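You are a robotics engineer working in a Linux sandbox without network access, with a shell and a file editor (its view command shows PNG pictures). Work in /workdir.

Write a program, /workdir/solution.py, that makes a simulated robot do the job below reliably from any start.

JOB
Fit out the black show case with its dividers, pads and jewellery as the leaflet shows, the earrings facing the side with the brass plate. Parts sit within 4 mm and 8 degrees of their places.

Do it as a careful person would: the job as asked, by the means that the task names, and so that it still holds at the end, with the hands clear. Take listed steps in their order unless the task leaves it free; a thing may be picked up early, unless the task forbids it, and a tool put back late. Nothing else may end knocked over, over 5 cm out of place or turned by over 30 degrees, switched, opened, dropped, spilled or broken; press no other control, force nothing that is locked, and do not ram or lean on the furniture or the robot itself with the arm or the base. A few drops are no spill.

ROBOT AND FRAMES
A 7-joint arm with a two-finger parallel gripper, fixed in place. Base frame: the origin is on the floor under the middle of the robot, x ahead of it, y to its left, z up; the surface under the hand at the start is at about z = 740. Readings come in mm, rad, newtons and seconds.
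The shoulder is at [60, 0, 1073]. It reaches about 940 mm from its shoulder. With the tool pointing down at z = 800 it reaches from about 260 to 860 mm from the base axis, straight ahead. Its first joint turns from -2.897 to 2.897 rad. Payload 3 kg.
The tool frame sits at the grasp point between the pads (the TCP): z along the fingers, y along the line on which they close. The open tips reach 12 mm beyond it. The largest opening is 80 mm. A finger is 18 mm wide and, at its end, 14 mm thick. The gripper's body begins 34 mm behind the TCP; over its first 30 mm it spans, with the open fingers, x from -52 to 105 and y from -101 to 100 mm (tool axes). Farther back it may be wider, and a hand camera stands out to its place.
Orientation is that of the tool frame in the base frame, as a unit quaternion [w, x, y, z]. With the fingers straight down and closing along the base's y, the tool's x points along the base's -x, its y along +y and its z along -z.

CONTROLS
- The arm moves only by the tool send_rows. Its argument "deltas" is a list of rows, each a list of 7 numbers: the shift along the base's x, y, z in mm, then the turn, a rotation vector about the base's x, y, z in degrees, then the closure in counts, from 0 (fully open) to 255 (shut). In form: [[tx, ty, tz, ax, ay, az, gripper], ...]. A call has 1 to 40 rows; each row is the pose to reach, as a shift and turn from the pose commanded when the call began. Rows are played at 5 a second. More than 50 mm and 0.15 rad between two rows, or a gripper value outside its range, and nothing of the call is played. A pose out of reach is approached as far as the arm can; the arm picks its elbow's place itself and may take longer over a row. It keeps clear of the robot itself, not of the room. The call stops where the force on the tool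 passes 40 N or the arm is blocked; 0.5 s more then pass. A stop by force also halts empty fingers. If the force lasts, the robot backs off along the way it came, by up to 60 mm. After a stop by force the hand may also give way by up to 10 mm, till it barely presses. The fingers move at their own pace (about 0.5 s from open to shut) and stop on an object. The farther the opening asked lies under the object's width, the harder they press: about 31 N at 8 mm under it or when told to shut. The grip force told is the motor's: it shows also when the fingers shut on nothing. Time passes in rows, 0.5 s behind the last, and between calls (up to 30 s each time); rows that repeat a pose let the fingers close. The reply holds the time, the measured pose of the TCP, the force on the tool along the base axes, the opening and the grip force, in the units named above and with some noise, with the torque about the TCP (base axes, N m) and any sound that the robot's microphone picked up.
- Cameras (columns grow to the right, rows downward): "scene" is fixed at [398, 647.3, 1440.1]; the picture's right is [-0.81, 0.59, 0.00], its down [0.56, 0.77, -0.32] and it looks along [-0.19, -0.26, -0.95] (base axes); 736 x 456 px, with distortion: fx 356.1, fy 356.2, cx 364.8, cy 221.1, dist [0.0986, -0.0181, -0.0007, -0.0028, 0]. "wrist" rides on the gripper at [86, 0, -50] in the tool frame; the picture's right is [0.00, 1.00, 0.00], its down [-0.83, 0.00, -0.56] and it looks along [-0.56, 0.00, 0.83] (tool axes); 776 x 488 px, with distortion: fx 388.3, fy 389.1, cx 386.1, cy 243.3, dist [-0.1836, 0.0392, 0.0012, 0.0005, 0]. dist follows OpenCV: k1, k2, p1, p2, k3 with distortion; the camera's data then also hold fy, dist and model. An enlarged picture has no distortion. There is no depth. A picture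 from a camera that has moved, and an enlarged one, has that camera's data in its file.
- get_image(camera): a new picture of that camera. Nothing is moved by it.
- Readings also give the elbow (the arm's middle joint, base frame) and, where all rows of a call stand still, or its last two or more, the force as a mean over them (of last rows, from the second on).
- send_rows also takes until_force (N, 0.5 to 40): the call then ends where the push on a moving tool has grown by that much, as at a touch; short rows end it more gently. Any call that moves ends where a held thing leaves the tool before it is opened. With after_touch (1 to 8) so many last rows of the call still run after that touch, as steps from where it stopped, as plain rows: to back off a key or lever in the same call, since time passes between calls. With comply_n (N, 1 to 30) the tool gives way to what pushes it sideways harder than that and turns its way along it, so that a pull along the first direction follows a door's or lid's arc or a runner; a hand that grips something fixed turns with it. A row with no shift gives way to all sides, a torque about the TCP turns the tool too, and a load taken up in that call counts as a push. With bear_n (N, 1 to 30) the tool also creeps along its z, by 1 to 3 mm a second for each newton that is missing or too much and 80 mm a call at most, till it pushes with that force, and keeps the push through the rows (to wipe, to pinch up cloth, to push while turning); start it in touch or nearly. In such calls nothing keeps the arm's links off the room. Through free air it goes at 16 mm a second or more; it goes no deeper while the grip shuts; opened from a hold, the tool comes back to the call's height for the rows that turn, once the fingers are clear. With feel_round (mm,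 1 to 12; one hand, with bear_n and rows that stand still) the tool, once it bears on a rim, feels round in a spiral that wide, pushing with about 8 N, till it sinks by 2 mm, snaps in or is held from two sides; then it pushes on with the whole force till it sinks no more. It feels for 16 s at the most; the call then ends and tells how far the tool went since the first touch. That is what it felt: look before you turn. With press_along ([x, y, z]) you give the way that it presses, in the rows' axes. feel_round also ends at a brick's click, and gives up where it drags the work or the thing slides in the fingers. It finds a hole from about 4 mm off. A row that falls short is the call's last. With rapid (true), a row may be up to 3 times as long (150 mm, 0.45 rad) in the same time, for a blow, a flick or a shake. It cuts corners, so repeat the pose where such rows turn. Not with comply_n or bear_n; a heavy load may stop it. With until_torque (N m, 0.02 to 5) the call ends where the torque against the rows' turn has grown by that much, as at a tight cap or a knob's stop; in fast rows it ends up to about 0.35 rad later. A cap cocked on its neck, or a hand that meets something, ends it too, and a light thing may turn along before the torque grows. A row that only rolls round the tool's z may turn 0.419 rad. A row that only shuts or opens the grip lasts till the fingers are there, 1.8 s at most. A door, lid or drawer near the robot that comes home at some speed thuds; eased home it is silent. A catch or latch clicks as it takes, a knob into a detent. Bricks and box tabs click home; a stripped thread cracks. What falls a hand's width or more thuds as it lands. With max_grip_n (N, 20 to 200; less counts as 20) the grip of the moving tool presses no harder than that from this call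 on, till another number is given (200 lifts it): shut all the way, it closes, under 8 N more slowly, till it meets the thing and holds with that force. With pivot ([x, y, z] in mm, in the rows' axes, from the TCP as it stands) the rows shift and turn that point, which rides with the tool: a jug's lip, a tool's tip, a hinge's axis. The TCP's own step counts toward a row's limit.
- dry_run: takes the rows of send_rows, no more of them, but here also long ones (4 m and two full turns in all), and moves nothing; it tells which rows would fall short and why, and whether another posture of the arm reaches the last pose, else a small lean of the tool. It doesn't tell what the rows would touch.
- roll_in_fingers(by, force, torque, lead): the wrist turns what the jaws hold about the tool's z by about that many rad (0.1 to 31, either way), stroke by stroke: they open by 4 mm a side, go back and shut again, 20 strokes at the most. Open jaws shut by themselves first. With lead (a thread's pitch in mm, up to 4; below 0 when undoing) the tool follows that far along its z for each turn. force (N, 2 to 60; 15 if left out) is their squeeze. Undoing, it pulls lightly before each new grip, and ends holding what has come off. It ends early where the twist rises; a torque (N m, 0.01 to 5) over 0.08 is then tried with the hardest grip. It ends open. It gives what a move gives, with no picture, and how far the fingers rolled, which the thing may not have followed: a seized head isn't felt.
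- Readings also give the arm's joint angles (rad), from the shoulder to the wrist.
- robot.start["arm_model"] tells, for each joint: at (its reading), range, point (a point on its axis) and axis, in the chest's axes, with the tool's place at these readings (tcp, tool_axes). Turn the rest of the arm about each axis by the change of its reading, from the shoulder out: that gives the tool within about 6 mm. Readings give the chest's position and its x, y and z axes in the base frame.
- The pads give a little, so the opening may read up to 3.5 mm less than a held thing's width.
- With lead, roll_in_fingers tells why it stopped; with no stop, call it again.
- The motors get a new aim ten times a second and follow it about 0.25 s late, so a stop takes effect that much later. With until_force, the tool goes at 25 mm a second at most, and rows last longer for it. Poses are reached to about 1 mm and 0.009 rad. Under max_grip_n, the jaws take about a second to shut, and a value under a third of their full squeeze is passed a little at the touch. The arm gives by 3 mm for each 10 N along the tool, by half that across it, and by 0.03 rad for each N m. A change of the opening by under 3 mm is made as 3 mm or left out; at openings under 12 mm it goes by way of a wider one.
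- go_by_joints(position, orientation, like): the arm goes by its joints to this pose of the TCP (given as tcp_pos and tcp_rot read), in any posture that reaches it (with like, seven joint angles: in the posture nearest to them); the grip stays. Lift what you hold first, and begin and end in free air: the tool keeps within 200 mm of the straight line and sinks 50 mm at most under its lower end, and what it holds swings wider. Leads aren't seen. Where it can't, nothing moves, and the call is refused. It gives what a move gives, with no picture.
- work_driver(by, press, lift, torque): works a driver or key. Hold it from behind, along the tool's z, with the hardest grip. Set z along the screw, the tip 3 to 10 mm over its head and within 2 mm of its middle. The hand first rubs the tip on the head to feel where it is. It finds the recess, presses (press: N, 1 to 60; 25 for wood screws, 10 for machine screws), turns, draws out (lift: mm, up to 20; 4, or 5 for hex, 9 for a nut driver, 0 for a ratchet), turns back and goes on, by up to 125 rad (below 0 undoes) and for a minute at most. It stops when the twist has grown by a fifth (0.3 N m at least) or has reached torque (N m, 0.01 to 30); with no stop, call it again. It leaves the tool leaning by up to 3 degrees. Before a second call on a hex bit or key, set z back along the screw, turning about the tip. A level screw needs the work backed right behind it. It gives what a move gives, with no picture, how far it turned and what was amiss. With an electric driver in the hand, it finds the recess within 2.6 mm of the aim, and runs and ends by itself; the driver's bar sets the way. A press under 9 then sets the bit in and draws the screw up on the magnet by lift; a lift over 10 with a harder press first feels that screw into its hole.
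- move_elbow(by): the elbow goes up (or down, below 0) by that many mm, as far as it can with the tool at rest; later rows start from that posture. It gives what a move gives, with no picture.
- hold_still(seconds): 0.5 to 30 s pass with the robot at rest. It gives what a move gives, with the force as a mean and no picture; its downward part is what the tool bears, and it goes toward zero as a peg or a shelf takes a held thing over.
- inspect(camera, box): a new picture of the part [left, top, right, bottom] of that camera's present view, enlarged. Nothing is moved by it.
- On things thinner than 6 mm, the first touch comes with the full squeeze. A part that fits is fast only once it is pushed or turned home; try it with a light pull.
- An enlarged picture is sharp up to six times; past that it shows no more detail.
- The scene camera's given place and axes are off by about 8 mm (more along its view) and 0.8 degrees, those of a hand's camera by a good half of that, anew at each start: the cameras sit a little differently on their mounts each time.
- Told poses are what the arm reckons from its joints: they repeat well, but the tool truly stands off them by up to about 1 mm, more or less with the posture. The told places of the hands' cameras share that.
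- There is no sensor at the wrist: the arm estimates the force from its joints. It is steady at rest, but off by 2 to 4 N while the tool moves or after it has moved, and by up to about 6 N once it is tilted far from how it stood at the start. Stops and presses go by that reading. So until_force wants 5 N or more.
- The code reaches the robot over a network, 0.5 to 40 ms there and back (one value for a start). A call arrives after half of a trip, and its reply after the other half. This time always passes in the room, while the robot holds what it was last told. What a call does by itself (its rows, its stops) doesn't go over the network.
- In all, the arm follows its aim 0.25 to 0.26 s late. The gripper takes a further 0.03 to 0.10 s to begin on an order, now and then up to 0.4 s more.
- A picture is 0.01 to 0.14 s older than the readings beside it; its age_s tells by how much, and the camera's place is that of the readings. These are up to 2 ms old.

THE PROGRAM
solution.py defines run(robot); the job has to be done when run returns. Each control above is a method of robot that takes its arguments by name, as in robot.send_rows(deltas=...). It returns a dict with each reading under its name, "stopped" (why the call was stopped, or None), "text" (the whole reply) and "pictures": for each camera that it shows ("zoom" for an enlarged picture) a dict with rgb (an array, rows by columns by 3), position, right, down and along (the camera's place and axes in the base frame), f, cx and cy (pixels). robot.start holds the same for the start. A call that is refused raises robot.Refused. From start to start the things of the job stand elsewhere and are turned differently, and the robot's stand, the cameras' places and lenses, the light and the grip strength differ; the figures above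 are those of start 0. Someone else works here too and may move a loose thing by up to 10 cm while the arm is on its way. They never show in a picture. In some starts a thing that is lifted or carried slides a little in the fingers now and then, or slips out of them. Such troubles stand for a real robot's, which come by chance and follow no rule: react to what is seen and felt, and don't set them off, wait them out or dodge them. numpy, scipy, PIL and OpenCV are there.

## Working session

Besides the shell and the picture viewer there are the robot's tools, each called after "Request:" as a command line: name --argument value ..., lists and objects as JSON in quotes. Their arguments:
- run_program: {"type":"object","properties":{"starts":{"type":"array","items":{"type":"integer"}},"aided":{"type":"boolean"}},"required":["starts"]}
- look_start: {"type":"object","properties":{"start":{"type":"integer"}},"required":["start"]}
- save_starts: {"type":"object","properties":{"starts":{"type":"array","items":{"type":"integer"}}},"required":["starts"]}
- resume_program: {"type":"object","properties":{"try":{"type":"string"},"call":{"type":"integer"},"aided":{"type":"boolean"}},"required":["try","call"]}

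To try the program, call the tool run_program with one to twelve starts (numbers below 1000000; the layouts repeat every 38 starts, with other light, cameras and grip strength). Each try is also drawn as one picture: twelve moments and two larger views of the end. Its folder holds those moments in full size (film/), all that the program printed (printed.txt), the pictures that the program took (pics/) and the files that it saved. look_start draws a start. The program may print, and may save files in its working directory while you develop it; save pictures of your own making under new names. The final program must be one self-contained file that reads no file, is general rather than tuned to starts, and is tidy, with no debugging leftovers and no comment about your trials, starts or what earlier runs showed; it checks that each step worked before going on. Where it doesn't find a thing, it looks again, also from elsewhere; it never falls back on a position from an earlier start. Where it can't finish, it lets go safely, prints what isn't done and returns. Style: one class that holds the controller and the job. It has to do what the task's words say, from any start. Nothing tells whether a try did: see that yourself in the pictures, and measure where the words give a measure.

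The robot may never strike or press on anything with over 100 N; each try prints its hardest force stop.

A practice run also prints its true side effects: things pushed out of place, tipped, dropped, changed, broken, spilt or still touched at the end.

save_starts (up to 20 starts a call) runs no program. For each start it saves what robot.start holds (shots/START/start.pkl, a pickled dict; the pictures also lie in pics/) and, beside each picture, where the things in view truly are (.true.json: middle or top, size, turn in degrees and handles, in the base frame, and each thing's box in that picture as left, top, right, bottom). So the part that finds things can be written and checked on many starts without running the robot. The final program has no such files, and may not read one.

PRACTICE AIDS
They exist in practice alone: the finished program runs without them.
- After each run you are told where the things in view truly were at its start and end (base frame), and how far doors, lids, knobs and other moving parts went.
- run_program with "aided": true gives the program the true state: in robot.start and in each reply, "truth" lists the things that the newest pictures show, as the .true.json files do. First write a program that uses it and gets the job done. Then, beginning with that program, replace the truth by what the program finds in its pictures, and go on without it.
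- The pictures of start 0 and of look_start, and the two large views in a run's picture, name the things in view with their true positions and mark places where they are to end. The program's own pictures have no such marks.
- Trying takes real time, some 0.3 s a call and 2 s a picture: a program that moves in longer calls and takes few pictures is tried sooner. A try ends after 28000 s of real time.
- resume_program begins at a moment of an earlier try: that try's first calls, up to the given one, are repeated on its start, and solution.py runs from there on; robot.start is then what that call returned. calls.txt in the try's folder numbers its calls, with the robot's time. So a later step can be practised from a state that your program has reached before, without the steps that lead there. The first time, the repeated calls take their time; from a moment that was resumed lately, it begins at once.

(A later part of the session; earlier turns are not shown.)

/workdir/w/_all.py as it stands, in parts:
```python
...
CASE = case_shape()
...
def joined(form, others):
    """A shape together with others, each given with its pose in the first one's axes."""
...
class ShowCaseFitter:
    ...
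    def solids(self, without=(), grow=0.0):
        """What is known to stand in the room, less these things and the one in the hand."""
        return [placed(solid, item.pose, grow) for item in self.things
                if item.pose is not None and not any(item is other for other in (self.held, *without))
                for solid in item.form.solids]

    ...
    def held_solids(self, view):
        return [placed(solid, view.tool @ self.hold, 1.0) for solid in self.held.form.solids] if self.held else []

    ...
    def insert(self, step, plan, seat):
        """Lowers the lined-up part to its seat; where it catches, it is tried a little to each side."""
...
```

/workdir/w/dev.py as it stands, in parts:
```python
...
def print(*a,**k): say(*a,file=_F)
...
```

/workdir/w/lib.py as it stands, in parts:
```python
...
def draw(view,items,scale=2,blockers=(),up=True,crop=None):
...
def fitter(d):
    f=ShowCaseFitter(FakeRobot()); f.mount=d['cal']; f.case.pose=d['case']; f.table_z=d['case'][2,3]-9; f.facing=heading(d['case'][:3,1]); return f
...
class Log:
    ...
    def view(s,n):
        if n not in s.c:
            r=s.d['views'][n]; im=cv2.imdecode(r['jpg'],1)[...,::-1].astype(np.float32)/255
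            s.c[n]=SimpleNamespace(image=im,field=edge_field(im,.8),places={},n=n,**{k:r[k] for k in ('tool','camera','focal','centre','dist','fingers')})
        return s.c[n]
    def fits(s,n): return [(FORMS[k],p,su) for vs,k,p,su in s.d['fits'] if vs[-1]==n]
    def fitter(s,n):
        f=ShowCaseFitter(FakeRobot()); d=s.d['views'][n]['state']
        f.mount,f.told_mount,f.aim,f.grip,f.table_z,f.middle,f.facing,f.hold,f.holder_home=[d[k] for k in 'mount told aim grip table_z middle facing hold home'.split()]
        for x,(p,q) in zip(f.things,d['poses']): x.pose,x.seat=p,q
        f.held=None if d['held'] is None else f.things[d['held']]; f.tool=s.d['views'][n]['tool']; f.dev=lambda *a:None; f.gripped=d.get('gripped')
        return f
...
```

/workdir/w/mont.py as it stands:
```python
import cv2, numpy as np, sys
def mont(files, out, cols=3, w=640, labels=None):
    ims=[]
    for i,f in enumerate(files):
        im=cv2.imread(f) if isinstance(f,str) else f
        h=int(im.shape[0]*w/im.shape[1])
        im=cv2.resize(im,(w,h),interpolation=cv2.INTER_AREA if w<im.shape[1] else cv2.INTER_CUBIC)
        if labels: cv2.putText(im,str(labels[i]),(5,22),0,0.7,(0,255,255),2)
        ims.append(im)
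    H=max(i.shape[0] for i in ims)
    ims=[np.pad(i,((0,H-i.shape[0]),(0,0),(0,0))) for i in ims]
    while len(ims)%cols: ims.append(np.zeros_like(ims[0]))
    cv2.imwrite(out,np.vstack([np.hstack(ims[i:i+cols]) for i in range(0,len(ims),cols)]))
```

```bash
cd /workdir; cat runs/015_start77/dev.txt | cut -c1-220
```

```text
   measure_case -> [[view1,view2,view3,view4],[view5,view6,view7]] case:0.89 case:0.93 case:0.95 case:0.84 case:0.78 case:0.93  v7
prepare True []
== step 0 long/pale wood call 32 t 39 real 77
   examine pale wood long -> view8 long:0.97  v8
   plan pale wood long long/pale wood -> plan(c0.8 lean 0/0 yaw -45/-45 open 16)   v8
   take pale wood long plan(c0.8 lean 0/0 yaw -45/-45 open 16) -> True long:0.93 open 3.4 v9
      held 0.968 0.972 P(0.3 0.0 0.3 y0.14 t0.6) P(-0.0 -0.2 1.8 y0.16 t1.0)
      miss [ -0.42  -1.38 -30.85  -0.44   0.34 -32.58]
      held 0.943 0.95 P(0.3 0.0 0.4 y0.15 t0.7) P(-0.0 -0.2 1.9 y0.17 t1.0)
      miss [0.26 0.32 0.1  0.26 0.01 0.01]
      held 0.94 0.947 P(0.3 0.0 0.4 y0.15 t0.7) P(-0.0 -0.2 1.9 y0.17 t1.0)
      miss [-0.39  0.3  -0.29 -0.39  0.17 -0.43]
      held 0.913 0.919 P(0.3 0.0 0.4 y0.15 t0.6) P(-0.0 -0.2 1.9 y0.17 t1.0)
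      miss [ 0.3   0.19  0.06  0.3   0.27 -0.03]
      held 0.922 0.927 P(0.3 0.0 0.4 y0.15 t0.7) P(-0.0 -0.2 1.9 y0.17 t1.0)
      miss [ 0.29  0.15 -0.07  0.29  0.14 -0.26]
   line_up long/pale wood P(0.0 0.0 0.0 y180.00 t0.0) -> P(568.1 313.1 754.7 y-45.18 t0.1) long:0.91 long:0.92 case:0.84 long:0.92 long:0.93 case:0.82  v14
   ! call 60 stopped in row 14: touch F [0.4, -0.4, -0.2] open 3.4 
      insert None 5.03 [ 0.4 -0.4 -0.2]
   ! call 61 stopped in row 4: touch F [-0.3, 0.1, 1.5] open 3.4 
      insert None 4.65 [-0.3  0.1  1.5]
   ! call 63 stopped in row 5: touch F [-0.6, 1.7, 0.0] open 3.4 
      insert [0.8,0] 6.21 [-0.6  1.7  0. ]
   ! call 65 stopped in row 5: touch F [-0.4, 0.9, -0.2] open 3.4 
      insert [-0.8,0] 3.09 [-0.4  0.9 -0.2]
   ! call 67 stopped in row 4: touch F [0.6, -0.1, 0.5] open 3.4 
      insert [0,0.8] 4.8 [ 0.6 -0.1  0.5]
   ! call 69 stopped in row 5: touch F [1.8, -0.3, 1.8] open 3.4 
      insert [0,-0.8] 3.45 [ 1.8 -0.3  1.8]
   ! call 71 stopped in row 4: touch F [0.6, 1.4, 0.5] open 3.4 
      insert [0.8,0.8] 3.58 [0.6 1.4 0.5]
   ! call 73 stopped in row 4: touch F [0.3, -0.6, 0.7] open 3.4 
      insert [-0.8,-0.8] 2.65 [ 0.3 -0.6  0.7]
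      seat [-0.    0.21 -0.48] 2.18 0.99
   check_seat pale wood long long/pale wood -> True case:0.93 long:0.99  v15
== step 1 short/pale wood call 79 t 124 real 170
   examine pale wood short -> view16 shor:0.98  v16
   plan pale wood short short/pale wood -> plan(c2.1 lean 0/0 yaw 135/45 open 16)   v16
   take pale wood short plan(c2.1 lean 0/0 yaw 135/45 open 16) -> True shor:0.92 open 3.4 v17
      held 0.946 0.951 P(0.6 -0.0 0.4 y0.11 t0.2) P(0.4 -0.2 1.2 y0.13 t0.1)
      miss [ -0.86  -0.21 -31.31  -0.82  -1.13 -32.81]
      held 0.976 0.977 P(0.6 -0.1 0.4 y0.09 t0.2) P(0.3 -0.2 1.3 y0.12 t0.2)
      miss [-0.23  0.3   0.36 -0.2  -0.9  -0.29]
      held 0.978 0.98 P(0.6 -0.1 0.4 y0.09 t0.3) P(0.3 -0.2 1.4 y0.11 t0.2)
      miss [-0.34  0.19  0.24 -0.32 -0.31 -0.29]
      held 0.978 0.979 P(0.6 -0.1 0.4 y0.09 t0.3) P(0.3 -0.2 1.4 y0.10 t0.3)
      miss [-0.05 -0.1  -0.38 -0.04 -0.59  0.01]
      held 0.978 0.981 P(0.6 -0.1 0.4 y0.10 t0.2) P(0.3 -0.2 1.6 y0.11 t0.3)
      miss [ 0.08 -0.23 -0.22  0.09 -0.45  0.42]
   line_up short/pale wood P(0.0 0.0 0.0 y0.00 t0.0) -> P(538.5 340.2 754.6 y44.71 t0.1) shor:0.98 shor:0.98 case:0.69 shor:0.98 shor:0.98 case:0.71  v22
   ! call 109 stopped in row 14: touch F [1.5, 2.1, -0.7] open 3.4 
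      insert None 17 [ 1.5  2.1 -0.7]
   ! call 110 stopped in row 11: touch F [2.8, 1.0, 0.9] open 3.4 
      insert None 9.48 [2.8 1.  0.9]
      insert [0.8,0] -0.87 [-0.5 -1.7  1.9]
      seat [0.   0.12 0.25] 3.71 0.994
   check_seat pale wood short short/pale wood -> True case:0.95 shor:0.99  v23
== step 2 short/pale wood call 118 t 172 real 258
   examine pale wood short -> view24 shor:0.94  v24
   plan pale wood short short/pale wood -> plan(c1.2 lean 0/0 yaw 135/45 open 16)   v24
   take pale wood short plan(c1.2 lean 0/0 yaw 135/45 open 16) -> True shor:0.88 open 3.4 v25
      held 0.956 0.96 P(0.3 -0.0 0.4 y0.07 t0.7) P(0.1 -0.1 1.3 y0.09 t0.5)
      miss [  1.47  -0.98 -31.52   1.48  -1.09 -32.39]
      held 0.941 0.943 P(0.3 -0.0 0.4 y0.06 t0.8) P(0.0 -0.2 1.5 y0.08 t0.6)
      miss [ 1.31 -0.88 -0.56  1.3  -0.36  0.39]
      held 0.936 0.938 P(0.3 -0.0 0.4 y0.06 t0.8) P(0.0 -0.2 1.4 y0.08 t0.6)
      miss [ 0.95 -0.5  -0.42  0.95 -0.47  0.39]
      held 0.949 0.949 P(0.3 -0.0 0.4 y0.07 t0.7) P(0.0 -0.2 1.3 y0.08 t0.6)
      miss [ 0.63 -0.47 -0.2   0.63 -0.51  0.72]
      held 0.958 0.959 P(0.3 -0.0 0.4 y0.08 t0.7) P(0.0 -0.2 1.5 y0.09 t0.5)
      miss [ 0.42  0.06  0.03  0.42 -0.15 -0.3 ]
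   line_up short/pale wood P(0.0 0.0 0.0 y0.00 t0.0) -> P(594.1 281.3 754.4 y45.00 t0.1) shor:0.95 shor:0.95 case:0.72 shor:0.96 shor:0.96 case:0.73  v30
   ! call 146 stopped in row 10: touch F [1.7, 1.4, 0.1] open 3.4 
      insert None 20 [1.7 1.4 0.1]
   ! call 147 stopped in row 17: touch F [0.8, -0.1, 1.4] open 3.4 
      insert None 3.01 [ 0.8 -0.1  1.4]
   ! call 149 stopped in row 6: touch F [-0.5, 1.5, 1.7] open 3.4 
      insert [0.8,0] 2.08 [-0.5  1.5  1.7]
      seat [0.   0.03 0.04] 1 0.993
   check_seat pale wood short short/pale wood -> True case:0.93 shor:0.99  v31
== step 3 cream/cream call 155 t 221 real 337
   examine cream -> view32 crea:0.84  v32
   plan cream cream/cream -> plan(c0.3 lean 0/0 yaw 64/135 open 32)   v32
   take cream plan(c0.3 lean 0/0 yaw 64/135 open 32) -> True crea:0.84 open 19.8 v33
      held 0.786 0.786 P(0.1 -0.1 -0.4 y-0.03 t0.3) P(0.1 -0.1 -0.4 y-0.03 t0.4)
      miss [ -0.16  -0.3  -32.41  -0.42  -0.03 -32.48]
      held 0.675 0.677 P(1.3 0.3 3.2 y-0.69 t1.7) P(1.3 0.3 3.1 y-0.72 t1.7)
      miss [-1.87  1.06  2.17 -1.03  0.25  4.01]
      held 0.699 0.865 P(1.6 0.4 2.6 y-0.89 t2.1) P(0.1 -0.0 5.1 y0.06 t0.2)
      miss [ 0.7  -2.02  3.34 -0.59 -0.67  0.81]
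      held 0.867 0.867 P(0.3 0.1 -0.4 y-0.15 t0.3) P(0.3 0.1 -0.4 y-0.15 t0.3)
      miss [-0.53 -0.27  0.12 -0.52 -0.27  0.67]
      held 0.844 0.844 P(0.5 0.1 -0.6 y-0.26 t0.5) P(0.5 0.1 -0.6 y-0.27 t0.5)
      miss [-0.1  -0.26 -0.11  0.11 -0.46 -0.04]
   line_up cream/cream P(0.0 0.0 0.0 y-0.00 t0.0) -> P(538.6 394.9 754.3 y-44.95 t0.3) crea:0.87 crea:0.87 case:0.88 crea:0.84 crea:0.84 case:0.88  v38
   ! call 183 stopped in row 8: touch F [0.8, 0.9, 0.4] open 19.4 
      insert None 21.8 [0.8 0.9 0.4]
      insert None -0.424 [1.3 0.1 4. ]
      seat [-0.09  0.67 -2.06] 0.165 0.916
   check_seat cream cream/cream -> True case:0.88 crea:0.92  v39
== step 4 cream/cream call 190 t 264 real 389
   examine cream -> view40 crea:0.90  v40
   plan cream cream/cream -> plan(c0.3 lean 0/0 yaw 100/135 open 32)   v40
   take cream plan(c0.3 lean 0/0 yaw 100/135 open 32) -> True crea:0.90 open 19.8 v41
      held 0.797 0.797 P(0.7 -0.0 4.4 y0.03 t0.1) P(0.7 -0.0 4.4 y0.03 t0.1)
      miss [  0.64   0.54 -27.49   0.28   0.9  -27.69]
      held 0.903 0.909 P(0.7 -0.0 4.4 y0.02 t0.2) P(0.7 -0.0 4.4 y0.02 t0.2)
      miss [ 0.67  0.12 -0.59  0.68  0.11 -0.6 ]
      held 0.911 0.914 P(0.7 -0.0 4.4 y0.01 t0.2) P(0.7 -0.0 4.4 y0.01 t0.2)
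      miss [-0.03  0.27 -0.02  0.08  0.17  0.64]
   line_up cream/cream P(0.0 0.0 0.0 y0.00 t0.0) -> P(595.2 338.3 754.3 y-44.90 t0.2) crea:0.90 crea:0.91 case:0.90 crea:0.91 crea:0.91 case:0.88  v44
   ! call 212 stopped in row 16: touch F [1.0, -0.5, 1.3] open 19.4 
      insert None -0.811 [ 1.  -0.5  1.3]
      seat [ 0.12  0.71 -1.77] 0.55 0.848
   check_seat cream cream/cream -> True case:0.89 crea:0.85  v45
== step 5 cream/cream call 218 t 298 real 426
   examine cream -> view46 crea:0.84  v46
   plan cream cream/cream -> plan(c0.6 lean 0/0 yaw 26/-45 open 32)   v46
   take cream plan(c0.6 lean 0/0 yaw 26/-45 open 32) -> True crea:0.87 open 19.8 v47
      held 0.756 0.756 P(0.1 -0.1 -0.1 y-0.19 t0.4) P(0.1 -0.1 -0.1 y-0.19 t0.4)
      miss [  0.57  -0.96 -32.21   0.87  -1.26 -32.  ]
      held 0.881 0.881 P(0.2 -0.1 -0.2 y-0.20 t0.5) P(0.2 -0.1 -0.2 y-0.20 t0.5)
      miss [ 0.15 -0.05  0.14  0.18 -0.07 -0.22]
   line_up cream/cream P(0.0 0.0 0.0 y180.00 t0.0) -> P(651.2 282.9 754.3 y-44.97 t0.2) crea:0.76 crea:0.76 case:0.92 crea:0.88 crea:0.88 case:0.89  v49
   ! call 237 stopped in row 17: touch F [1.1, -0.4, 0.6] open 19.8 
      insert None -0.556 [ 1.1 -0.4  0.6]
      seat [-0.04 -0.41 -1.52] 0.467 0.898
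   check_seat cream cream/cream -> True case:0.84 crea:0.90  v50
== step 6 blue/blue call 243 t 330 real 460
   examine blue -> view51 blue:0.83  v51
   plan blue blue/blue -> plan(c0.1 lean 0/0 yaw 87/75 open 27)   v51
   take blue plan(c0.1 lean 0/0 yaw 87/75 open 27) -> True blue:0.87 open 14.8 v52
      held 0.891 0.892 P(0.7 -0.1 -0.4 y-0.19 t0.3) P(0.7 -0.1 -0.4 y-0.19 t0.3)
      miss [  1.01  -1.01 -33.04   0.92  -0.91 -32.82]
      held 0.883 0.882 P(0.9 0.1 -0.8 y-0.34 t0.3) P(0.9 0.2 -0.8 y-0.33 t0.4)
      miss [-0.79  0.25  0.27 -0.66  0.12 -0.16]
      held 0.92 0.919 P(0.6 -0.0 -0.2 y-0.41 t0.2) P(0.6 -0.0 -0.3 y-0.41 t0.2)
      miss [-0.12  3.61  1.36 -0.04  3.53  1.4 ]
      held 0.918 0.919 P(0.6 -0.1 -0.2 y-0.38 t0.2) P(0.6 -0.1 -0.2 y-0.38 t0.2)
      miss [-0.2   0.52  0.56 -0.22  0.53  0.08]
      held 0.902 0.898 P(1.1 -0.3 -0.8 y-0.48 t0.3) P(1.1 -0.3 -0.8 y-0.50 t0.3)
      miss [ 0.79  0.65  0.39  0.74  0.71 -0.21]
      held 0.911 0.911 P(0.6 -0.1 -0.2 y-0.53 t0.2) P(0.6 -0.1 -0.2 y-0.53 t0.2)
      miss [-0.05  0.29 -0.29 -0.23  0.47  0.57]
   line_up blue/blue P(0.0 0.0 0.0 y180.00 t0.0) -> P(479.4 336.3 755.9 y-45.06 t0.1) blue:0.90 blue:0.90 case:0.73 blue:0.91 blue:0.91 case:0.70  v58
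   ! call 274 stopped in row 9: touch F [0.7, -0.5, 1.2] open 14.8 
      insert None 20.9 [ 0.7 -0.5  1.2]
   ! call 275 stopped in row 4: touch F [0.1, 0.3, 2.3] open 14.8 
      insert None 20.5 [0.1 0.3 2.3]
   ! call 277 stopped in row 6: touch F [1.8, 0.3, 2.4] open 14.8 
      insert [0.8,0] 20.7 [1.8 0.3 2.4]
   ! call 279 stopped in row 5: touch F [0.9, -1.2, 0.6] open 14.8 
      insert [-0.8,0] 20.9 [ 0.9 -1.2  0.6]
   ! call 281 stopped in row 6: touch F [1.2, -0.7, 2.2] open 14.8 
      insert [0,0.8] 20.8 [ 1.2 -0.7  2.2]
   ! call 283 stopped in row 6: touch F [1.5, 0.8, 0.6] open 14.8 
      insert [0,-0.8] 20.4 [1.5 0.8 0.6]
   ! call 285 stopped in row 6: touch F [1.0, -2.1, 2.9] open 14.8 
      insert [0.8,0.8] 20.8 [ 1.  -2.1  2.9]
   ! call 287 stopped in row 5: touch F [0.9, 0.5, 1.9] open 14.8 
      insert [-0.8,-0.8] 21 [0.9 0.5 1.9]
   ! call 289 stopped in row 6: touch F [0.9, -1.2, 0.7] open 14.8 
      insert [0.8,-0.8] 20.4 [ 0.9 -1.2  0.7]
   ! call 291 stopped in row 6: touch F [1.5, -1.5, 0.9] open 14.8 
      insert [-0.8,0.8] 20.4 [ 1.5 -1.5  0.9]
      held 0.825 0.826 P(0.8 -0.0 -0.5 y-1.83 t3.5) P(0.8 -0.0 -0.5 y-1.82 t3.5)
      miss [ -0.24  -3.8  -31.87   1.29  -5.28 -33.81]
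      held 0.916 0.92 P(0.9 -0.0 -0.6 y-1.91 t3.5) P(0.9 -0.0 -0.6 y-1.89 t3.5)
      miss [-0.76  0.67  0.53 -0.52  0.44  0.12]
      held 0.927 0.927 P(0.9 -0.1 -0.5 y-1.98 t3.4) P(0.9 -0.0 -0.6 y-1.97 t3.5)
      miss [-0.41  0.32  0.1  -0.17  0.08  0.11]
      held 0.939 0.94 P(0.9 -0.0 -0.6 y-2.01 t3.4) P(0.9 -0.0 -0.6 y-2.01 t3.5)
      miss [-0.87 -0.21 -1.54 -0.66 -0.42 -0.9 ]
      held 0.911 0.925 P(1.3 -0.5 -0.8 y-2.21 t3.4) P(1.3 -0.4 -0.9 y-2.17 t3.5)
      miss [0.32 0.73 0.91 0.54 0.51 1.14]
      held 0.924 0.924 P(1.0 -0.0 -0.7 y-2.03 t3.4) P(1.0 -0.0 -0.7 y-2.02 t3.5)
      miss [-0.76  0.2  -0.08 -0.78  0.22  0.38]
      held 0.894 0.915 P(1.5 -0.4 -1.2 y-2.23 t3.4) P(1.5 -0.5 -1.1 y-2.24 t3.6)
      miss [ 0.2   0.09 -0.82  0.49 -0.2  -0.67]
   line_up blue/blue P(0.0 0.0 0.0 y180.00 t0.0) -> P(481.7 338.6 754.7 y-45.01 t0.0) blue:0.92 blue:0.92 case:0.68 blue:0.89 blue:0.92 case:0.69  v65
   ! call 314 stopped in row 17: touch F [0.6, 0.3, 1.7] open 14.8 
      insert None -0.558 [0.6 0.3 1.7]
      seat [ 0.31 -0.44 -0.02] 0.162 0.82
   check_seat blue blue/blue -> True case:0.81 blue:0.82  v66
== step 7 red/red call 320 t 423 real 591
   examine red -> view67 red:0.73  v67
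   plan red red/red -> plan(c2.7 lean 8/8 yaw 54/90 open 60)   v67
   take red plan(c2.7 lean 8/8 yaw 54/90 open 60) -> True red:0.68 open 46.7 v68
      held 0.654 0.659 P(0.1 -0.0 -0.9 y-0.39 t0.4) P(0.1 -0.0 -0.9 y-0.38 t0.4)
      miss [ -1.07   0.21 -33.01  -1.11   0.24 -33.26]
      held 0.644 0.644 P(0.2 0.0 -0.9 y-0.40 t0.5) P(0.2 0.0 -0.9 y-0.40 t0.5)
      miss [-0.2   0.12 -0.28 -0.11  0.03  0.18]
   line_up red/red P(0.0 0.0 0.0 y-90.00 t0.0) -> P(538.4 281.6 754.2 y-45.20 t0.1) red:0.65 red:0.66 case:0.66 red:0.64 red:0.64 case:0.65  v70
   ! call 339 stopped in row 17: touch F [2.0, 0.5, 1.1] open 46.7 
      insert None -0.546 [2.  0.5 1.1]
      seat [-0.14 -0.42  0.29] 0.539 0.757
   check_seat red red/red -> True case:0.83 red:0.76  v71
== step 8 blue/blue call 345 t 459 real 631
   examine blue -> view72 blue:0.83  v72
   plan blue blue/blue -> plan(c0.1 lean 0/0 yaw 45/45 open 27)   v72
   take blue plan(c0.1 lean 0/0 yaw 45/45 open 27) -> True blue:0.84 open 14.8 v73
      held 0.916 0.917 P(-0.4 -0.0 -0.1 y-0.21 t0.2) P(-0.4 -0.0 -0.1 y-0.20 t0.2)
      miss [ -1.57   1.84 -31.05  -1.42   1.7  -31.19]
      held 0.927 0.928 P(-0.4 -0.1 -0.0 y-0.24 t0.2) P(-0.4 -0.1 -0.0 y-0.24 t0.2)
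      miss [-0.46  0.18  0.26 -0.63  0.36 -0.19]
      held 0.932 0.932 P(-0.4 -0.1 -0.1 y-0.25 t0.2) P(-0.4 -0.1 -0.1 y-0.25 t0.2)
      miss [ 0.02  0.2  -0.34 -0.12  0.34 -0.76]
   line_up blue/blue P(0.0 0.0 0.0 y180.00 t0.0) -> P(594.4 220.9 755.8 y-44.97 t0.1) blue:0.93 blue:0.93 case:0.71 blue:0.93 blue:0.93 case:0.72  v76
   ! call 367 stopped in row 10: touch F [0.7, 0.0, 1.9] open 14.8 
      insert None 21.5 [0.7 0.  1.9]
   ! call 368 stopped in row 4: touch F [-0.6, 1.0, 1.6] open 14.8 
      insert None 21.4 [-0.6  1.   1.6]
   ! call 370 stopped in row 5: touch F [1.0, 0.1, 0.3] open 14.8 
      insert [0.8,0] 21.5 [1.  0.1 0.3]
   ! call 372 stopped in row 6: touch F [0.5, 0.2, 3.7] open 14.8 
      insert [-0.8,0] 21.3 [0.5 0.2 3.7]
   ! call 374 stopped in row 6: touch F [2.3, -0.8, 1.4] open 14.8 
      insert [0,0.8] 21.5 [ 2.3 -0.8  1.4]
   ! call 376 stopped in row 5: touch F [0.2, 0.2, 1.9] open 14.8 
      insert [0,-0.8] 21.4 [0.2 0.2 1.9]
   ! call 378 stopped in row 6: touch F [0.3, 0.2, 1.2] open 14.8 
      insert [0.8,0.8] 21.3 [0.3 0.2 1.2]
   ! call 380 stopped in row 6: touch F [1.3, 0.2, 0.5] open 14.8 
      insert [-0.8,-0.8] 21.1 [1.3 0.2 0.5]
   ! call 382 stopped in row 5: touch F [0.6, 0.4, 0.8] open 14.8 
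      insert [0.8,-0.8] 21.3 [0.6 0.4 0.8]
   ! call 384 stopped in row 6: touch F [-0.3, -0.5, 0.3] open 14.8 
      insert [-0.8,0.8] 20.7 [-0.3 -0.5  0.3]
      held 0.906 0.906 P(-0.3 -0.0 -0.3 y-0.54 t0.8) P(-0.3 -0.0 -0.3 y-0.54 t0.8)
      miss [  0.66  -1.4  -30.55   0.73  -1.46 -31.88]
      held 0.923 0.923 P(-0.4 -0.1 -0.3 y-0.55 t0.6) P(-0.4 -0.1 -0.3 y-0.55 t0.6)
      miss [-0.29  0.   -0.31 -0.77  0.48 -0.25]
      held 0.925 0.925 P(-0.3 -0.1 -0.3 y-0.54 t0.6) P(-0.3 -0.1 -0.3 y-0.54 t0.7)
      miss [ 0.29 -0.1  -0.65  0.27 -0.08 -0.6 ]
   line_up blue/blue P(0.0 0.0 0.0 y180.00 t0.0) -> P(594.4 221.3 755.6 y-44.98 t0.1) blue:0.92 blue:0.92 case:0.70 blue:0.93 blue:0.93 case:0.71  v79
   ! call 395 stopped in row 9: touch F [0.5, -1.8, 1.6] open 14.8 
      insert None 21.9 [ 0.5 -1.8  1.6]
   ! call 396 stopped in row 4: touch F [1.3, -1.5, 1.2] open 14.8 
      insert None 21.6 [ 1.3 -1.5  1.2]
   ! call 398 stopped in row 6: touch F [0.1, -0.9, 1.3] open 14.8 
      insert [0.8,0] 21.7 [ 0.1 -0.9  1.3]
   ! call 400 stopped in row 7: touch F [0.8, 1.0, 1.6] open 15.2 
      insert [-0.8,0] 21.6 [0.8 1.  1.6]
   ! call 402 stopped in row 6: touch F [1.0, 0.0, 0.7] open 15.2 
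      insert [0,0.8] 21.6 [1.  0.  0.7]
   ! call 404 stopped in row 6: touch F [-0.7, 0.2, 2.3] open 15.2 
      insert [0,-0.8] 21.7 [-0.7  0.2  2.3]
   ! call 406 stopped in row 6: touch F [0.7, 0.9, 0.6] open 15.2 
      insert [0.8,0.8] 21.7 [0.7 0.9 0.6]
   ! call 408 stopped in row 5: touch F [1.7, -0.5, 2.3] open 15.2 
      insert [-0.8,-0.8] 21.6 [ 1.7 -0.5  2.3]
   ! call 410 stopped in row 6: touch F [1.1, -0.4, 1.7] open 15.2 
      insert [0.8,-0.8] 21.5 [ 1.1 -0.4  1.7]
   ! call 412 stopped in row 7: touch F [-0.1, -1.5, -0.1] open 15.2 
      insert [-0.8,0.8] 21.1 [-0.1 -1.5 -0.1]
      held 0.9 0.901 P(-0.4 0.0 -0.6 y-1.30 t2.4) P(-0.4 0.0 -0.6 y-1.30 t2.5)
      miss [ -0.71   0.3  -29.04   0.51  -0.85 -31.57]
      held 0.944 0.944 P(-0.4 -0.1 -0.6 y-1.35 t2.4) P(-0.4 -0.1 -0.6 y-1.35 t2.4)
      miss [-0.44  0.81 -0.41 -0.08  0.45 -0.54]
      held 0.942 0.942 P(-0.4 -0.1 -0.6 y-1.35 t2.3) P(-0.4 -0.1 -0.6 y-1.35 t2.3)
      miss [-0.29  0.86 -0.51  0.06  0.51 -0.54]
      held 0.938 0.864 P(-0.4 -0.1 -0.6 y-1.37 t2.3) P(0.0 -0.5 -1.0 y-1.79 t3.3)
      miss [-0.28 -0.17 -0.13 -0.09 -0.37 -0.41]
   line_up blue/blue P(0.0 0.0 0.0 y180.00 t0.0) -> P(594.4 220.5 755.9 y-44.97 t0.1) blue:0.94 blue:0.94 case:0.73 blue:0.94 blue:0.86 case:0.73  v83
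   ! call 426 stopped in row 9: touch F [1.0, -0.9, 3.2] open 15.2 
      insert None 21.7 [ 1.  -0.9  3.2]
   ! call 427 stopped in row 5: touch F [0.9, -0.6, 1.8] open 15.2 
      insert None 21.6 [ 0.9 -0.6  1.8]
   ! call 429 stopped in row 6: touch F [-0.8, -0.7, 1.8] open 15.2 
      insert [0.8,0] 21.5 [-0.8 -0.7  1.8]
   ! call 431 stopped in row 6: touch F [0.7, -0.1, 0.4] open 15.2 
      insert [-0.8,0] 21.3 [ 0.7 -0.1  0.4]
   ! call 433 stopped in row 6: touch F [1.2, -0.6, 1.5] open 14.8 
      insert [0,0.8] 21 [ 1.2 -0.6  1.5]
   ! call 435 stopped in row 5: touch F [-0.2, -0.9, 1.1] open 15.2 
      insert [0,-0.8] 22.1 [-0.2 -0.9  1.1]
   ! call 437 stopped in row 6: touch F [-0.3, -1.2, 2.3] open 15.2 
      insert [0.8,0.8] 21.3 [-0.3 -1.2  2.3]
   ! call 439 stopped in row 6: touch F [-0.4, 0.3, 0.9] open 15.2 
      insert [-0.8,-0.8] 21.2 [-0.4  0.3  0.9]
   ! call 441 stopped in row 6: touch F [0.9, -1.5, 1.1] open 15.2 
      insert [0.8,-0.8] 21.2 [ 0.9 -1.5  1.1]
   ! call 443 stopped in row 6: touch F [-0.2, -1.7, 2.0] open 15.2 
      insert [-0.8,0.8] 21.2 [-0.2 -1.7  2. ]
      held 0.933 0.933 P(-0.4 -0.0 -0.9 y-2.17 t2.5) P(-0.4 -0.0 -0.9 y-2.17 t2.5)
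      miss [ -0.14  -1.43 -30.6    1.06  -2.61 -31.21]
      held 0.952 0.952 P(-0.4 -0.1 -0.9 y-2.16 t2.4) P(-0.4 -0.1 -0.9 y-2.16 t2.4)
      miss [-0.85  0.68  0.26 -0.39  0.22 -0.07]
      held 0.946 0.842 P(-0.4 -0.1 -0.9 y-2.19 t2.4) P(-0.0 0.7 -1.2 y-1.56 t3.5)
      miss [-0.74 -0.03  0.04 -0.44 -0.33 -0.35]
      held 0.938 0.877 P(-0.4 -0.1 -0.9 y-2.21 t2.3) P(0.0 -0.5 -1.3 y-2.51 t3.1)
      miss [-0.2  -0.74 -0.24 -0.16 -0.77 -0.59]
      held 0.943 0.878 P(-0.4 -0.1 -0.9 y-2.20 t2.3) P(0.0 -0.6 -1.4 y-2.61 t3.3)
      miss [-1.36  1.25  0.5  -1.32  1.22  0.2 ]
      held 0.943 0.944 P(-0.4 -0.1 -0.9 y-2.23 t2.3) P(-0.4 -0.1 -0.9 y-2.23 t2.4)
      miss [ 0.67 -1.3  -0.15  0.92 -1.55 -0.58]
      held 0.938 0.909 P(-0.4 -0.1 -0.9 y-2.23 t2.3) P(0.0 -0.3 -1.5 y-2.22 t2.4)
      miss [-0.86  1.08  1.12 -0.77  0.99  0.75]
      held 0.932 0.933 P(-0.4 -0.1 -0.9 y-2.24 t2.3) P(-0.4 -0.1 -0.9 y-2.24 t2.4)
      miss [ 0.1  -0.11  0.27  0.02 -0.03 -0.08]
   line_up blue/blue P(0.0 0.0 0.0 y180.00 t0.0) -> P(594.2 218.5 756.8 y-44.91 t0.0) blue:0.94 blue:0.91 case:0.73 blue:0.93 blue:0.93 case:0.74  v91
   ! call 469 stopped in row 9: touch F [0.6, -1.8, 2.2] open 15.2 
      insert None 20.7 [ 0.6 -1.8  2.2]
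   ! call 470 stopped in row 4: touch F [0.3, -1.5, 2.8] open 15.2 
      insert None 20.7 [ 0.3 -1.5  2.8]
   ! call 472 stopped in row 6: touch F [1.9, -1.3, 1.8] open 15.2 
      insert [0.8,0] 20.3 [ 1.9 -1.3  1.8]
   ! call 474 stopped in row 6: touch F [0.2, -0.8, 1.9] open 15.2 
      insert [-0.8,0] 20.3 [ 0.2 -0.8  1.9]
   ! call 476 stopped in row 6: touch F [0.6, -1.6, 3.3] open 15.2 
      insert [0,0.8] 20.3 [ 0.6 -1.6  3.3]
   ! call 478 stopped in row 6: touch F [1.2, -1.1, 1.3] open 15.2 
      insert [0,-0.8] 20.5 [ 1.2 -1.1  1.3]
   ! call 480 stopped in row 6: touch F [-1.0, -0.5, 2.8] open 15.2 
      insert [0.8,0.8] 20.4 [-1.  -0.5  2.8]
   ! call 482 stopped in row 6: touch F [0.0, -0.5, 5.0] open 15.2 
      insert [-0.8,-0.8] 20.2 [ 0.  -0.5  5. ]
   ! call 484 stopped in row 6: touch F [0.1, -1.8, 0.9] open 15.2 
      insert [0.8,-0.8] 20.5 [ 0.1 -1.8  0.9]
   ! call 486 stopped in row 6: touch F [0.9, 0.0, 2.3] open 15.2 
      insert [-0.8,0.8] 20.4 [0.9 0.  2.3]
   examine blue -> view92 blue:0.86  v92
   plan blue blue/blue -> plan(c0.1 lean 0/0 yaw 47/45 open 27)   v92
   take blue plan(c0.1 lean 0/0 yaw 47/45 open 27) -> True blue:0.87 open 14.8 v93
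      held 0.934 0.934 P(0.1 -0.0 -0.1 y0.22 t0.1) P(0.1 -0.0 -0.1 y0.22 t0.1)
      miss [  3.94  -6.27 -32.68   3.93  -6.27 -32.94]
      held 0.932 0.932 P(0.2 -0.1 -0.2 y0.24 t0.1) P(0.2 -0.1 -0.2 y0.24 t0.1)
      miss [-0.65 -0.86 -0.07 -0.47 -1.04  0.04]
      held 0.93 0.93 P(0.1 -0.0 -0.2 y0.23 t0.1) P(0.1 -0.0 -0.2 y0.23 t0.1)
      miss [-0.67 -0.38  0.19 -0.44 -0.61  0.39]
      held 0.926 0.927 P(0.1 -0.1 -0.2 y0.23 t0.1) P(0.1 -0.1 -0.2 y0.23 t0.1)
      miss [-0.43  0.08  0.11 -0.11 -0.23  0.3 ]
   line_up blue/blue P(0.0 0.0 0.0 y180.00 t0.0) -> P(595.4 225.5 754.0 y-45.02 t0.1) blue:0.93 blue:0.93 case:0.70 blue:0.93 blue:0.93 case:0.71  v97
      insert None -0.603 [-0.2 -0.4  3.5]
      seat [ 0.05 -0.99 -1.22] 0.458 0.635
   check_seat blue blue/blue -> True case:0.76 blue:0.63  v98
== step 9 bangle/silver call 521 t 678 real 932
   examine silver bangle -> view99 bang:0.68  v99
   plan silver bangle bangle/silver -> plan(c0.1 lean 0/0 yaw 29/45 open 69 drop14)   v99
   take silver bangle plan(c0.1 lean 0/0 yaw 29/45 open 69 drop14) -> True bang:0.68 open 58.1 v100
      held 0.744 0.735 P(0.1 -0.0 -0.5 y-0.00 t0.3) P(0.1 -0.0 -0.5 y-0.00 t0.3)
      pad 0.669 [-0.54 -0.57 -0.39]
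      miss [  0.42  -0.51 -32.76   0.42  -0.51 -32.57]
      held 0.767 0.767 P(0.1 -0.0 -0.5 y0.00 t0.3) P(0.1 -0.0 -0.5 y-0.00 t0.3)
      pad 0.852 [ 0.2  -0.42 -0.91]
      miss [-0.6  -0.47 -0.49 -0.58 -0.5  -0.53]
      held 0.758 0.758 P(0.1 -0.0 -0.5 y0.00 t0.3) P(0.1 -0.0 -0.5 y-0.00 t0.3)
      pad 0.705 [ 0.41 -0.74 -0.39]
      miss [0.25 0.04 0.82 0.28 0.02 0.79]
   line_up bangle/silver P(0.0 0.0 0.0 y-165.00 t0.0) -> P(537.6 282.2 759.7 y-45.17 t0.1) bang:0.77 bang:0.77 case:0.72 bang:0.76 bang:0.76 case:0.71  v103
      insert None 14.2 [-0.3 -2.1  1.8]
      seat [ 0.68 -1.26  0.64] 1.99 0.74
   check_seat silver bangle bangle/silver -> True case:0.81 bang:0.74  v104
== step 10 ring/gold call 549 t 712 real 970
   examine gold ring -> view105 ring:0.86  v105
   plan gold ring ring/gold -> plan(c0.3 lean 0/0 yaw 59/60 open 34 drop2)   v105
   take gold ring plan(c0.3 lean 0/0 yaw 59/60 open 34 drop2) -> True ring:0.90 open 21.7 v106
      held 0.9 0.9 P(0.5 -0.0 -0.6 y0.00 t0.2) P(0.6 -0.0 -0.6 y-0.00 t0.3)
      pad 0.789 [ 0.03 -0.22 -0.27]
      miss [  0.09  -1.78 -32.65   0.09  -1.78 -32.58]
      held 0.917 0.917 P(0.5 0.0 -0.6 y-0.00 t0.4) P(0.6 0.0 -0.7 y0.00 t0.5)
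      pad 0.864 [ 0.08  0.17 -0.85]
      miss [-0.17 -1.24 -0.62 -0.17 -1.25 -0.62]
      held 0.919 0.918 P(0.6 0.0 -0.6 y-0.00 t0.5) P(0.7 0.0 -0.7 y0.00 t0.5)
      pad 0.824 [ 0.04 -0.04 -1.14]
      miss [-0.6  -0.48 -0.34 -0.6  -0.49 -0.37]
      held 0.92 0.92 P(0.5 0.0 -0.6 y-0.00 t0.4) P(0.6 0.0 -0.7 y0.00 t0.5)
      pad 0.838 [ 0.07  0.11 -0.93]
      miss [-0.27  0.37  0.29 -0.26  0.36  0.28]
   line_up ring/gold P(0.0 0.0 0.0 y180.00 t0.0) -> P(481.8 338.7 759.2 y-45.09 t0.1) ring:0.92 ring:0.92 case:0.80 ring:0.92 ring:0.92 case:0.80  v110
      insert None 2.22 [ 0.4 -1.1  1.7]
      seat [ 0.67 -0.98  0.37] 1.71 0.916
   check_seat gold ring ring/gold -> True case:0.81 ring:0.92  v111
== step 11 bangle/gold call 580 t 749 real 1010
   examine gold bangle -> view112 bang:0.75  v112
   plan gold bangle bangle/gold -> plan(c0.1 lean 0/0 yaw 89/75 open 69 drop2)   v112
   take gold bangle plan(c0.1 lean 0/0 yaw 89/75 open 69 drop2) -> True bang:0.78 open 58.5 v113
      held 0.765 0.766 P(0.0 -0.0 -0.3 y-0.00 t0.2) P(0.0 -0.1 -0.3 y0.00 t0.3)
      pad 0.672 [ 0.45 -0.55 -0.72]
      miss [ -0.27  -0.94 -32.75  -0.24  -0.97 -32.56]
      held 0.81 0.809 P(0.2 -0.0 -0.4 y-0.00 t0.1) P(0.2 -0.0 -0.4 y0.00 t0.1)
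      pad 0.342 [-0.04  0.1   0.26]
      miss [-0.26 -1.11  0.72 -0.23 -1.14  0.93]
      held 0.81 0.81 P(0.2 -0.0 -0.4 y-0.00 t0.1) P(0.3 -0.0 -0.4 y-0.00 t0.1)
      pad 0.618 [0.01 0.48 0.62]
      miss [-0.99 -0.82  0.24 -0.97 -0.83  0.44]
      held 0.811 0.81 P(0.2 -0.0 -0.4 y-0.00 t0.1) P(0.2 -0.0 -0.4 y-0.00 t0.1)
      pad 0.746 [0.2  0.47 0.35]
      miss [-0.05  0.22 -0.21 -0.07  0.25 -0.04]
   line_up bangle/gold P(0.0 0.0 0.0 y165.00 t0.0) -> P(539.1 281.5 772.5 y-44.96 t0.0) bang:0.81 bang:0.81 case:0.67 bang:0.81 bang:0.81 case:0.68  v117
      insert None 1.83 [1.  0.8 1.8]
      seat [ 1.34 -0.83 -0.53] 3.97 0.788
   check_seat gold bangle bangle/gold -> True case:0.82 bang:0.79  v118
== step 12 ring/silver call 611 t 788 real 1053
   examine silver ring -> view119 ring:0.94  v119
   plan silver ring ring/silver -> plan(c0.3 lean 0/0 yaw 44/45 open 34 drop2)   v119
   take silver ring plan(c0.3 lean 0/0 yaw 44/45 open 34 drop2) -> True ring:0.93 open 21.7 v120
      held 0.794 0.797 P(-0.3 -0.0 -0.5 y0.00 t0.4) P(-0.3 -0.0 -0.5 y-0.00 t0.4)
      pad 0.823 [-0.34 -0.1  -0.84]
      miss [ -1.34  -1.44 -33.15  -1.34  -1.44 -33.33]
      held 0.816 0.815 P(-0.5 -0.0 -0.3 y0.00 t0.2) P(-0.5 -0.0 -0.3 y-0.00 t0.2)
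      pad 0.897 [-0.16  0.2  -1.15]
      miss [-0.28 -0.8  -0.42 -0.28 -0.8  -0.28]
      held 0.834 0.834 P(-0.5 -0.0 -0.3 y0.00 t0.2) P(-0.5 -0.0 -0.3 y-0.00 t0.2)
      pad 0.876 [-0.16  0.24 -1.1 ]
      miss [-0.39 -0.65  0.12 -0.38 -0.65  0.26]
      held 0.839 0.839 P(-0.5 -0.0 -0.3 y0.00 t0.1) P(-0.5 -0.0 -0.3 y0.00 t0.1)
      pad 0.878 [-0.17  0.16 -1.12]
      miss [-0.55 -0.1  -0.07 -0.54 -0.11 -0.12]
   line_up ring/silver P(0.0 0.0 0.0 y180.00 t0.0) -> P(595.6 225.5 759.0 y-44.79 t0.0) ring:0.83 ring:0.83 case:0.71 ring:0.84 ring:0.84 case:0.72  v124
      insert None 1.9 [ 0.5 -2.2  2.2]
      seat [ 0.23 -0.68 -0.16] 0.774 0.881
   check_seat silver ring ring/silver -> True case:0.75 ring:0.88  v125
== step 13 card/black call 642 t 823 real 1094
   examine black card -> view126 card:0.99  v126
   plan black card card/black -> plan(c0.5 lean 0/0 yaw 135/135 open 22)   v126
   take black card plan(c0.5 lean 0/0 yaw 135/135 open 22) -> True card:0.89 open 4.2 v127
      held 0.606 0.75 P(1.4 0.7 1.0 y0.86 t1.7) P(2.6 0.7 10.5 y2.53 t17.3)
      pad 0.847 [-0.48 -0.08 -1.07]
      miss [-22.14  -0.14 -17.55 -19.94   2.18 -32.35]
      held 0.68 0.769 P(0.4 0.2 0.0 y-0.19 t1.5) P(8.0 -0.5 9.8 y-0.91 t1.2)
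      pad 0.911 [-0.96 -0.2  -1.32]
      miss [-5.8   0.86 12.33 -5.75  0.04 11.39]
      held 0.683 0.723 P(-0.4 -0.0 -0.1 y0.03 t2.0) P(10.1 -0.5 4.3 y1.51 t0.8)
      pad 0.913 [-0.91 -0.22 -1.29]
      miss [-1.92  0.48  0.07 -1.89  0.4  -1.72]
      held 0.693 0.784 P(1.9 -0.2 1.1 y0.14 t1.3) P(0.5 0.2 8.7 y0.34 t10.5)
      pad 0.929 [-0.89 -0.19 -1.33]
      miss [-10.74   0.41  10.77 -10.16   0.31   3.25]
      held 0.651 0.752 P(-0.1 0.0 -1.6 y0.14 t2.3) P(5.0 -0.5 -9.0 y1.75 t6.9)
      pad 0.917 [-1.02 -0.2  -1.45]
      miss [-19.72  -0.91  -2.68 -19.41   0.48  -8.54]
      held 0.62 0.655 P(-0.0 0.3 -0.6 y-0.49 t0.9) P(7.0 -0.2 3.9 y0.25 t0.3)
      pad 0.926 [-1.26 -0.19 -1.26]
      miss [ 0.81  0.44 -0.3   0.84 -0.19  0.32]
      held 0.621 0.668 P(-1.1 -0.3 0.5 y0.14 t1.2) P(7.6 -0.2 5.0 y0.48 t5.7)
      pad 0.926 [-1.27 -0.18 -1.37]
      miss [ 2.09 -0.46  0.43  2.07  0.04  0.62]
      held 0.667 0.673 P(-1.2 -0.1 1.2 y-0.02 t0.4) P(-1.2 -0.2 1.3 y0.02 t0.4)
      pad 0.937 [-1.26 -0.18 -1.52]
      miss [-0.5  -0.32  0.87 -0.5  -0.18  0.27]
      held 0.619 0.666 P(-1.4 0.1 0.6 y-0.31 t0.8) P(9.9 0.3 3.6 y0.06 t5.3)
      pad 0.931 [-1.29 -0.18 -1.56]
      miss [ 0.2  -0.21 -0.67  0.2  -0.16 -0.54]
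   line_up card/black P(0.0 0.0 0.0 y0.00 t0.0) -> P(594.4 339.2 758.6 y-44.80 t0.0) card:0.67 card:0.67 case:0.85 card:0.62 card:0.67 case:0.86  v136
      insert None -2.6 [ 0.7 -1.7 -0.6]
      seat [1.15 0.16 3.82] 4.22 0.576
   check_seat black card card/black -> False case:0.79 card:0.58  v137
Traceback (most recent call last):
  File "solution.py", line 1505, in run
    try: main(s,RESUME[1] if RESUME else None)
         ~~~~^^^^^^^^^^^^^^^^^^^^^^^^^^^^^^^^^
  File "solution.py", line 1514, in main
    try: s.do_job(first or 0)
         ~~~~~~~~^^^^^^^^^^^^
  File "solution.py", line 1426, in do_job
    if not self.fit_part(step):
           ~~~~~~~~~~~~~^^^^^^
  File "solution.py", line 1491, in g
    n=len(sup); r=f(*a,**k)
                  ~^^^^^^^^
  File "solution.py", line 1409, in fit_part
    raise RuntimeError("not seated")
RuntimeError: not seated
end t 893 real 1171
```

```bash
cd /workdir; export OMP_NUM_THREADS=1; cat > w/t18.py <<'E'
import sys; sys.path.insert(0,'/workdir/w')
from lib import *
L=Log('015_start77')
ims=[]
for n in (76,97):
    f=L.fitter(n); v=L.view(n)
    dividers=[p for p in f.parts if p.seat is not None and p.form.half[1]==2]
    form=joined(CASE,[(p.form,p.seat) for p in dividers])
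    pose=[x for x in L.fits(n) if x[0].kind=='case'][0][1]
    bl=f.solids([f.case,f.board,*dividers],.5)+f.held_solids(v)
    ims.append(draw(v,[(form,pose)],2,bl))
    print(pose[:3,3])
cv2.imwrite('/workdir/w/m.png',np.vstack(ims))
for n in range(51,99):
    c=[x for x in L.fits(n) if x[0].kind=='case']
    if c: print(n,c[-1][1][:3,3],'%.2f'%c[-1][2])
E
python w/t18.py
```

```text
[566.06 305.77 748.91]
[567.18 310.35 747.14]
53 [566.65 310.53 747.14] 0.74
54 [566.46 310.3  747.6 ] 0.68
55 [564.55 308.41 748.41] 0.71
56 [564.38 308.   748.83] 0.74
57 [563.85 307.51 749.24] 0.73
58 [564.26 307.96 748.97] 0.70
59 [566.72 310.75 747.18] 0.74
60 [566.48 310.32 747.68] 0.70
61 [566.5  310.44 747.73] 0.70
62 [566.76 310.49 746.54] 0.69
63 [566.4  310.42 747.58] 0.71
64 [566.46 310.37 747.65] 0.68
65 [566.53 310.27 747.7 ] 0.69
66 [566.08 310.04 747.64] 0.81
69 [566.86 310.3  747.52] 0.66
70 [566.76 309.83 747.19] 0.65
71 [566.31 309.72 747.74] 0.83
74 [566.17 307.13 749.02] 0.71
75 [566.04 306.16 748.95] 0.71
76 [566.06 305.77 748.91] 0.72
77 [566.31 306.92 749.04] 0.71
78 [565.94 305.99 748.9 ] 0.70
79 [566.05 306.18 748.72] 0.71
80 [565.98 306.25 749.53] 0.74
81 [565.99 305.45 748.96] 0.72
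82 [565.89 305.37 748.99] 0.73
83 [566.02 305.39 748.93] 0.73
84 [566.23 306.61 749.08] 0.71
85 [566.11 305.54 748.71] 0.72
86 [566.12 305.4  748.96] 0.72
87 [566.27 305.44 748.9 ] 0.72
88 [566.   303.78 749.61] 0.72
89 [565.95 304.9  749.21] 0.73
90 [565.91 303.71 749.45] 0.73
91 [565.81 303.34 749.8 ] 0.74
94 [566.77 310.4  747.05] 0.69
95 [567.34 310.36 747.02] 0.69
96 [567.31 310.34 747.02] 0.70
97 [567.18 310.35 747.14] 0.71
98 [566.37 309.79 747.63] 0.76
```

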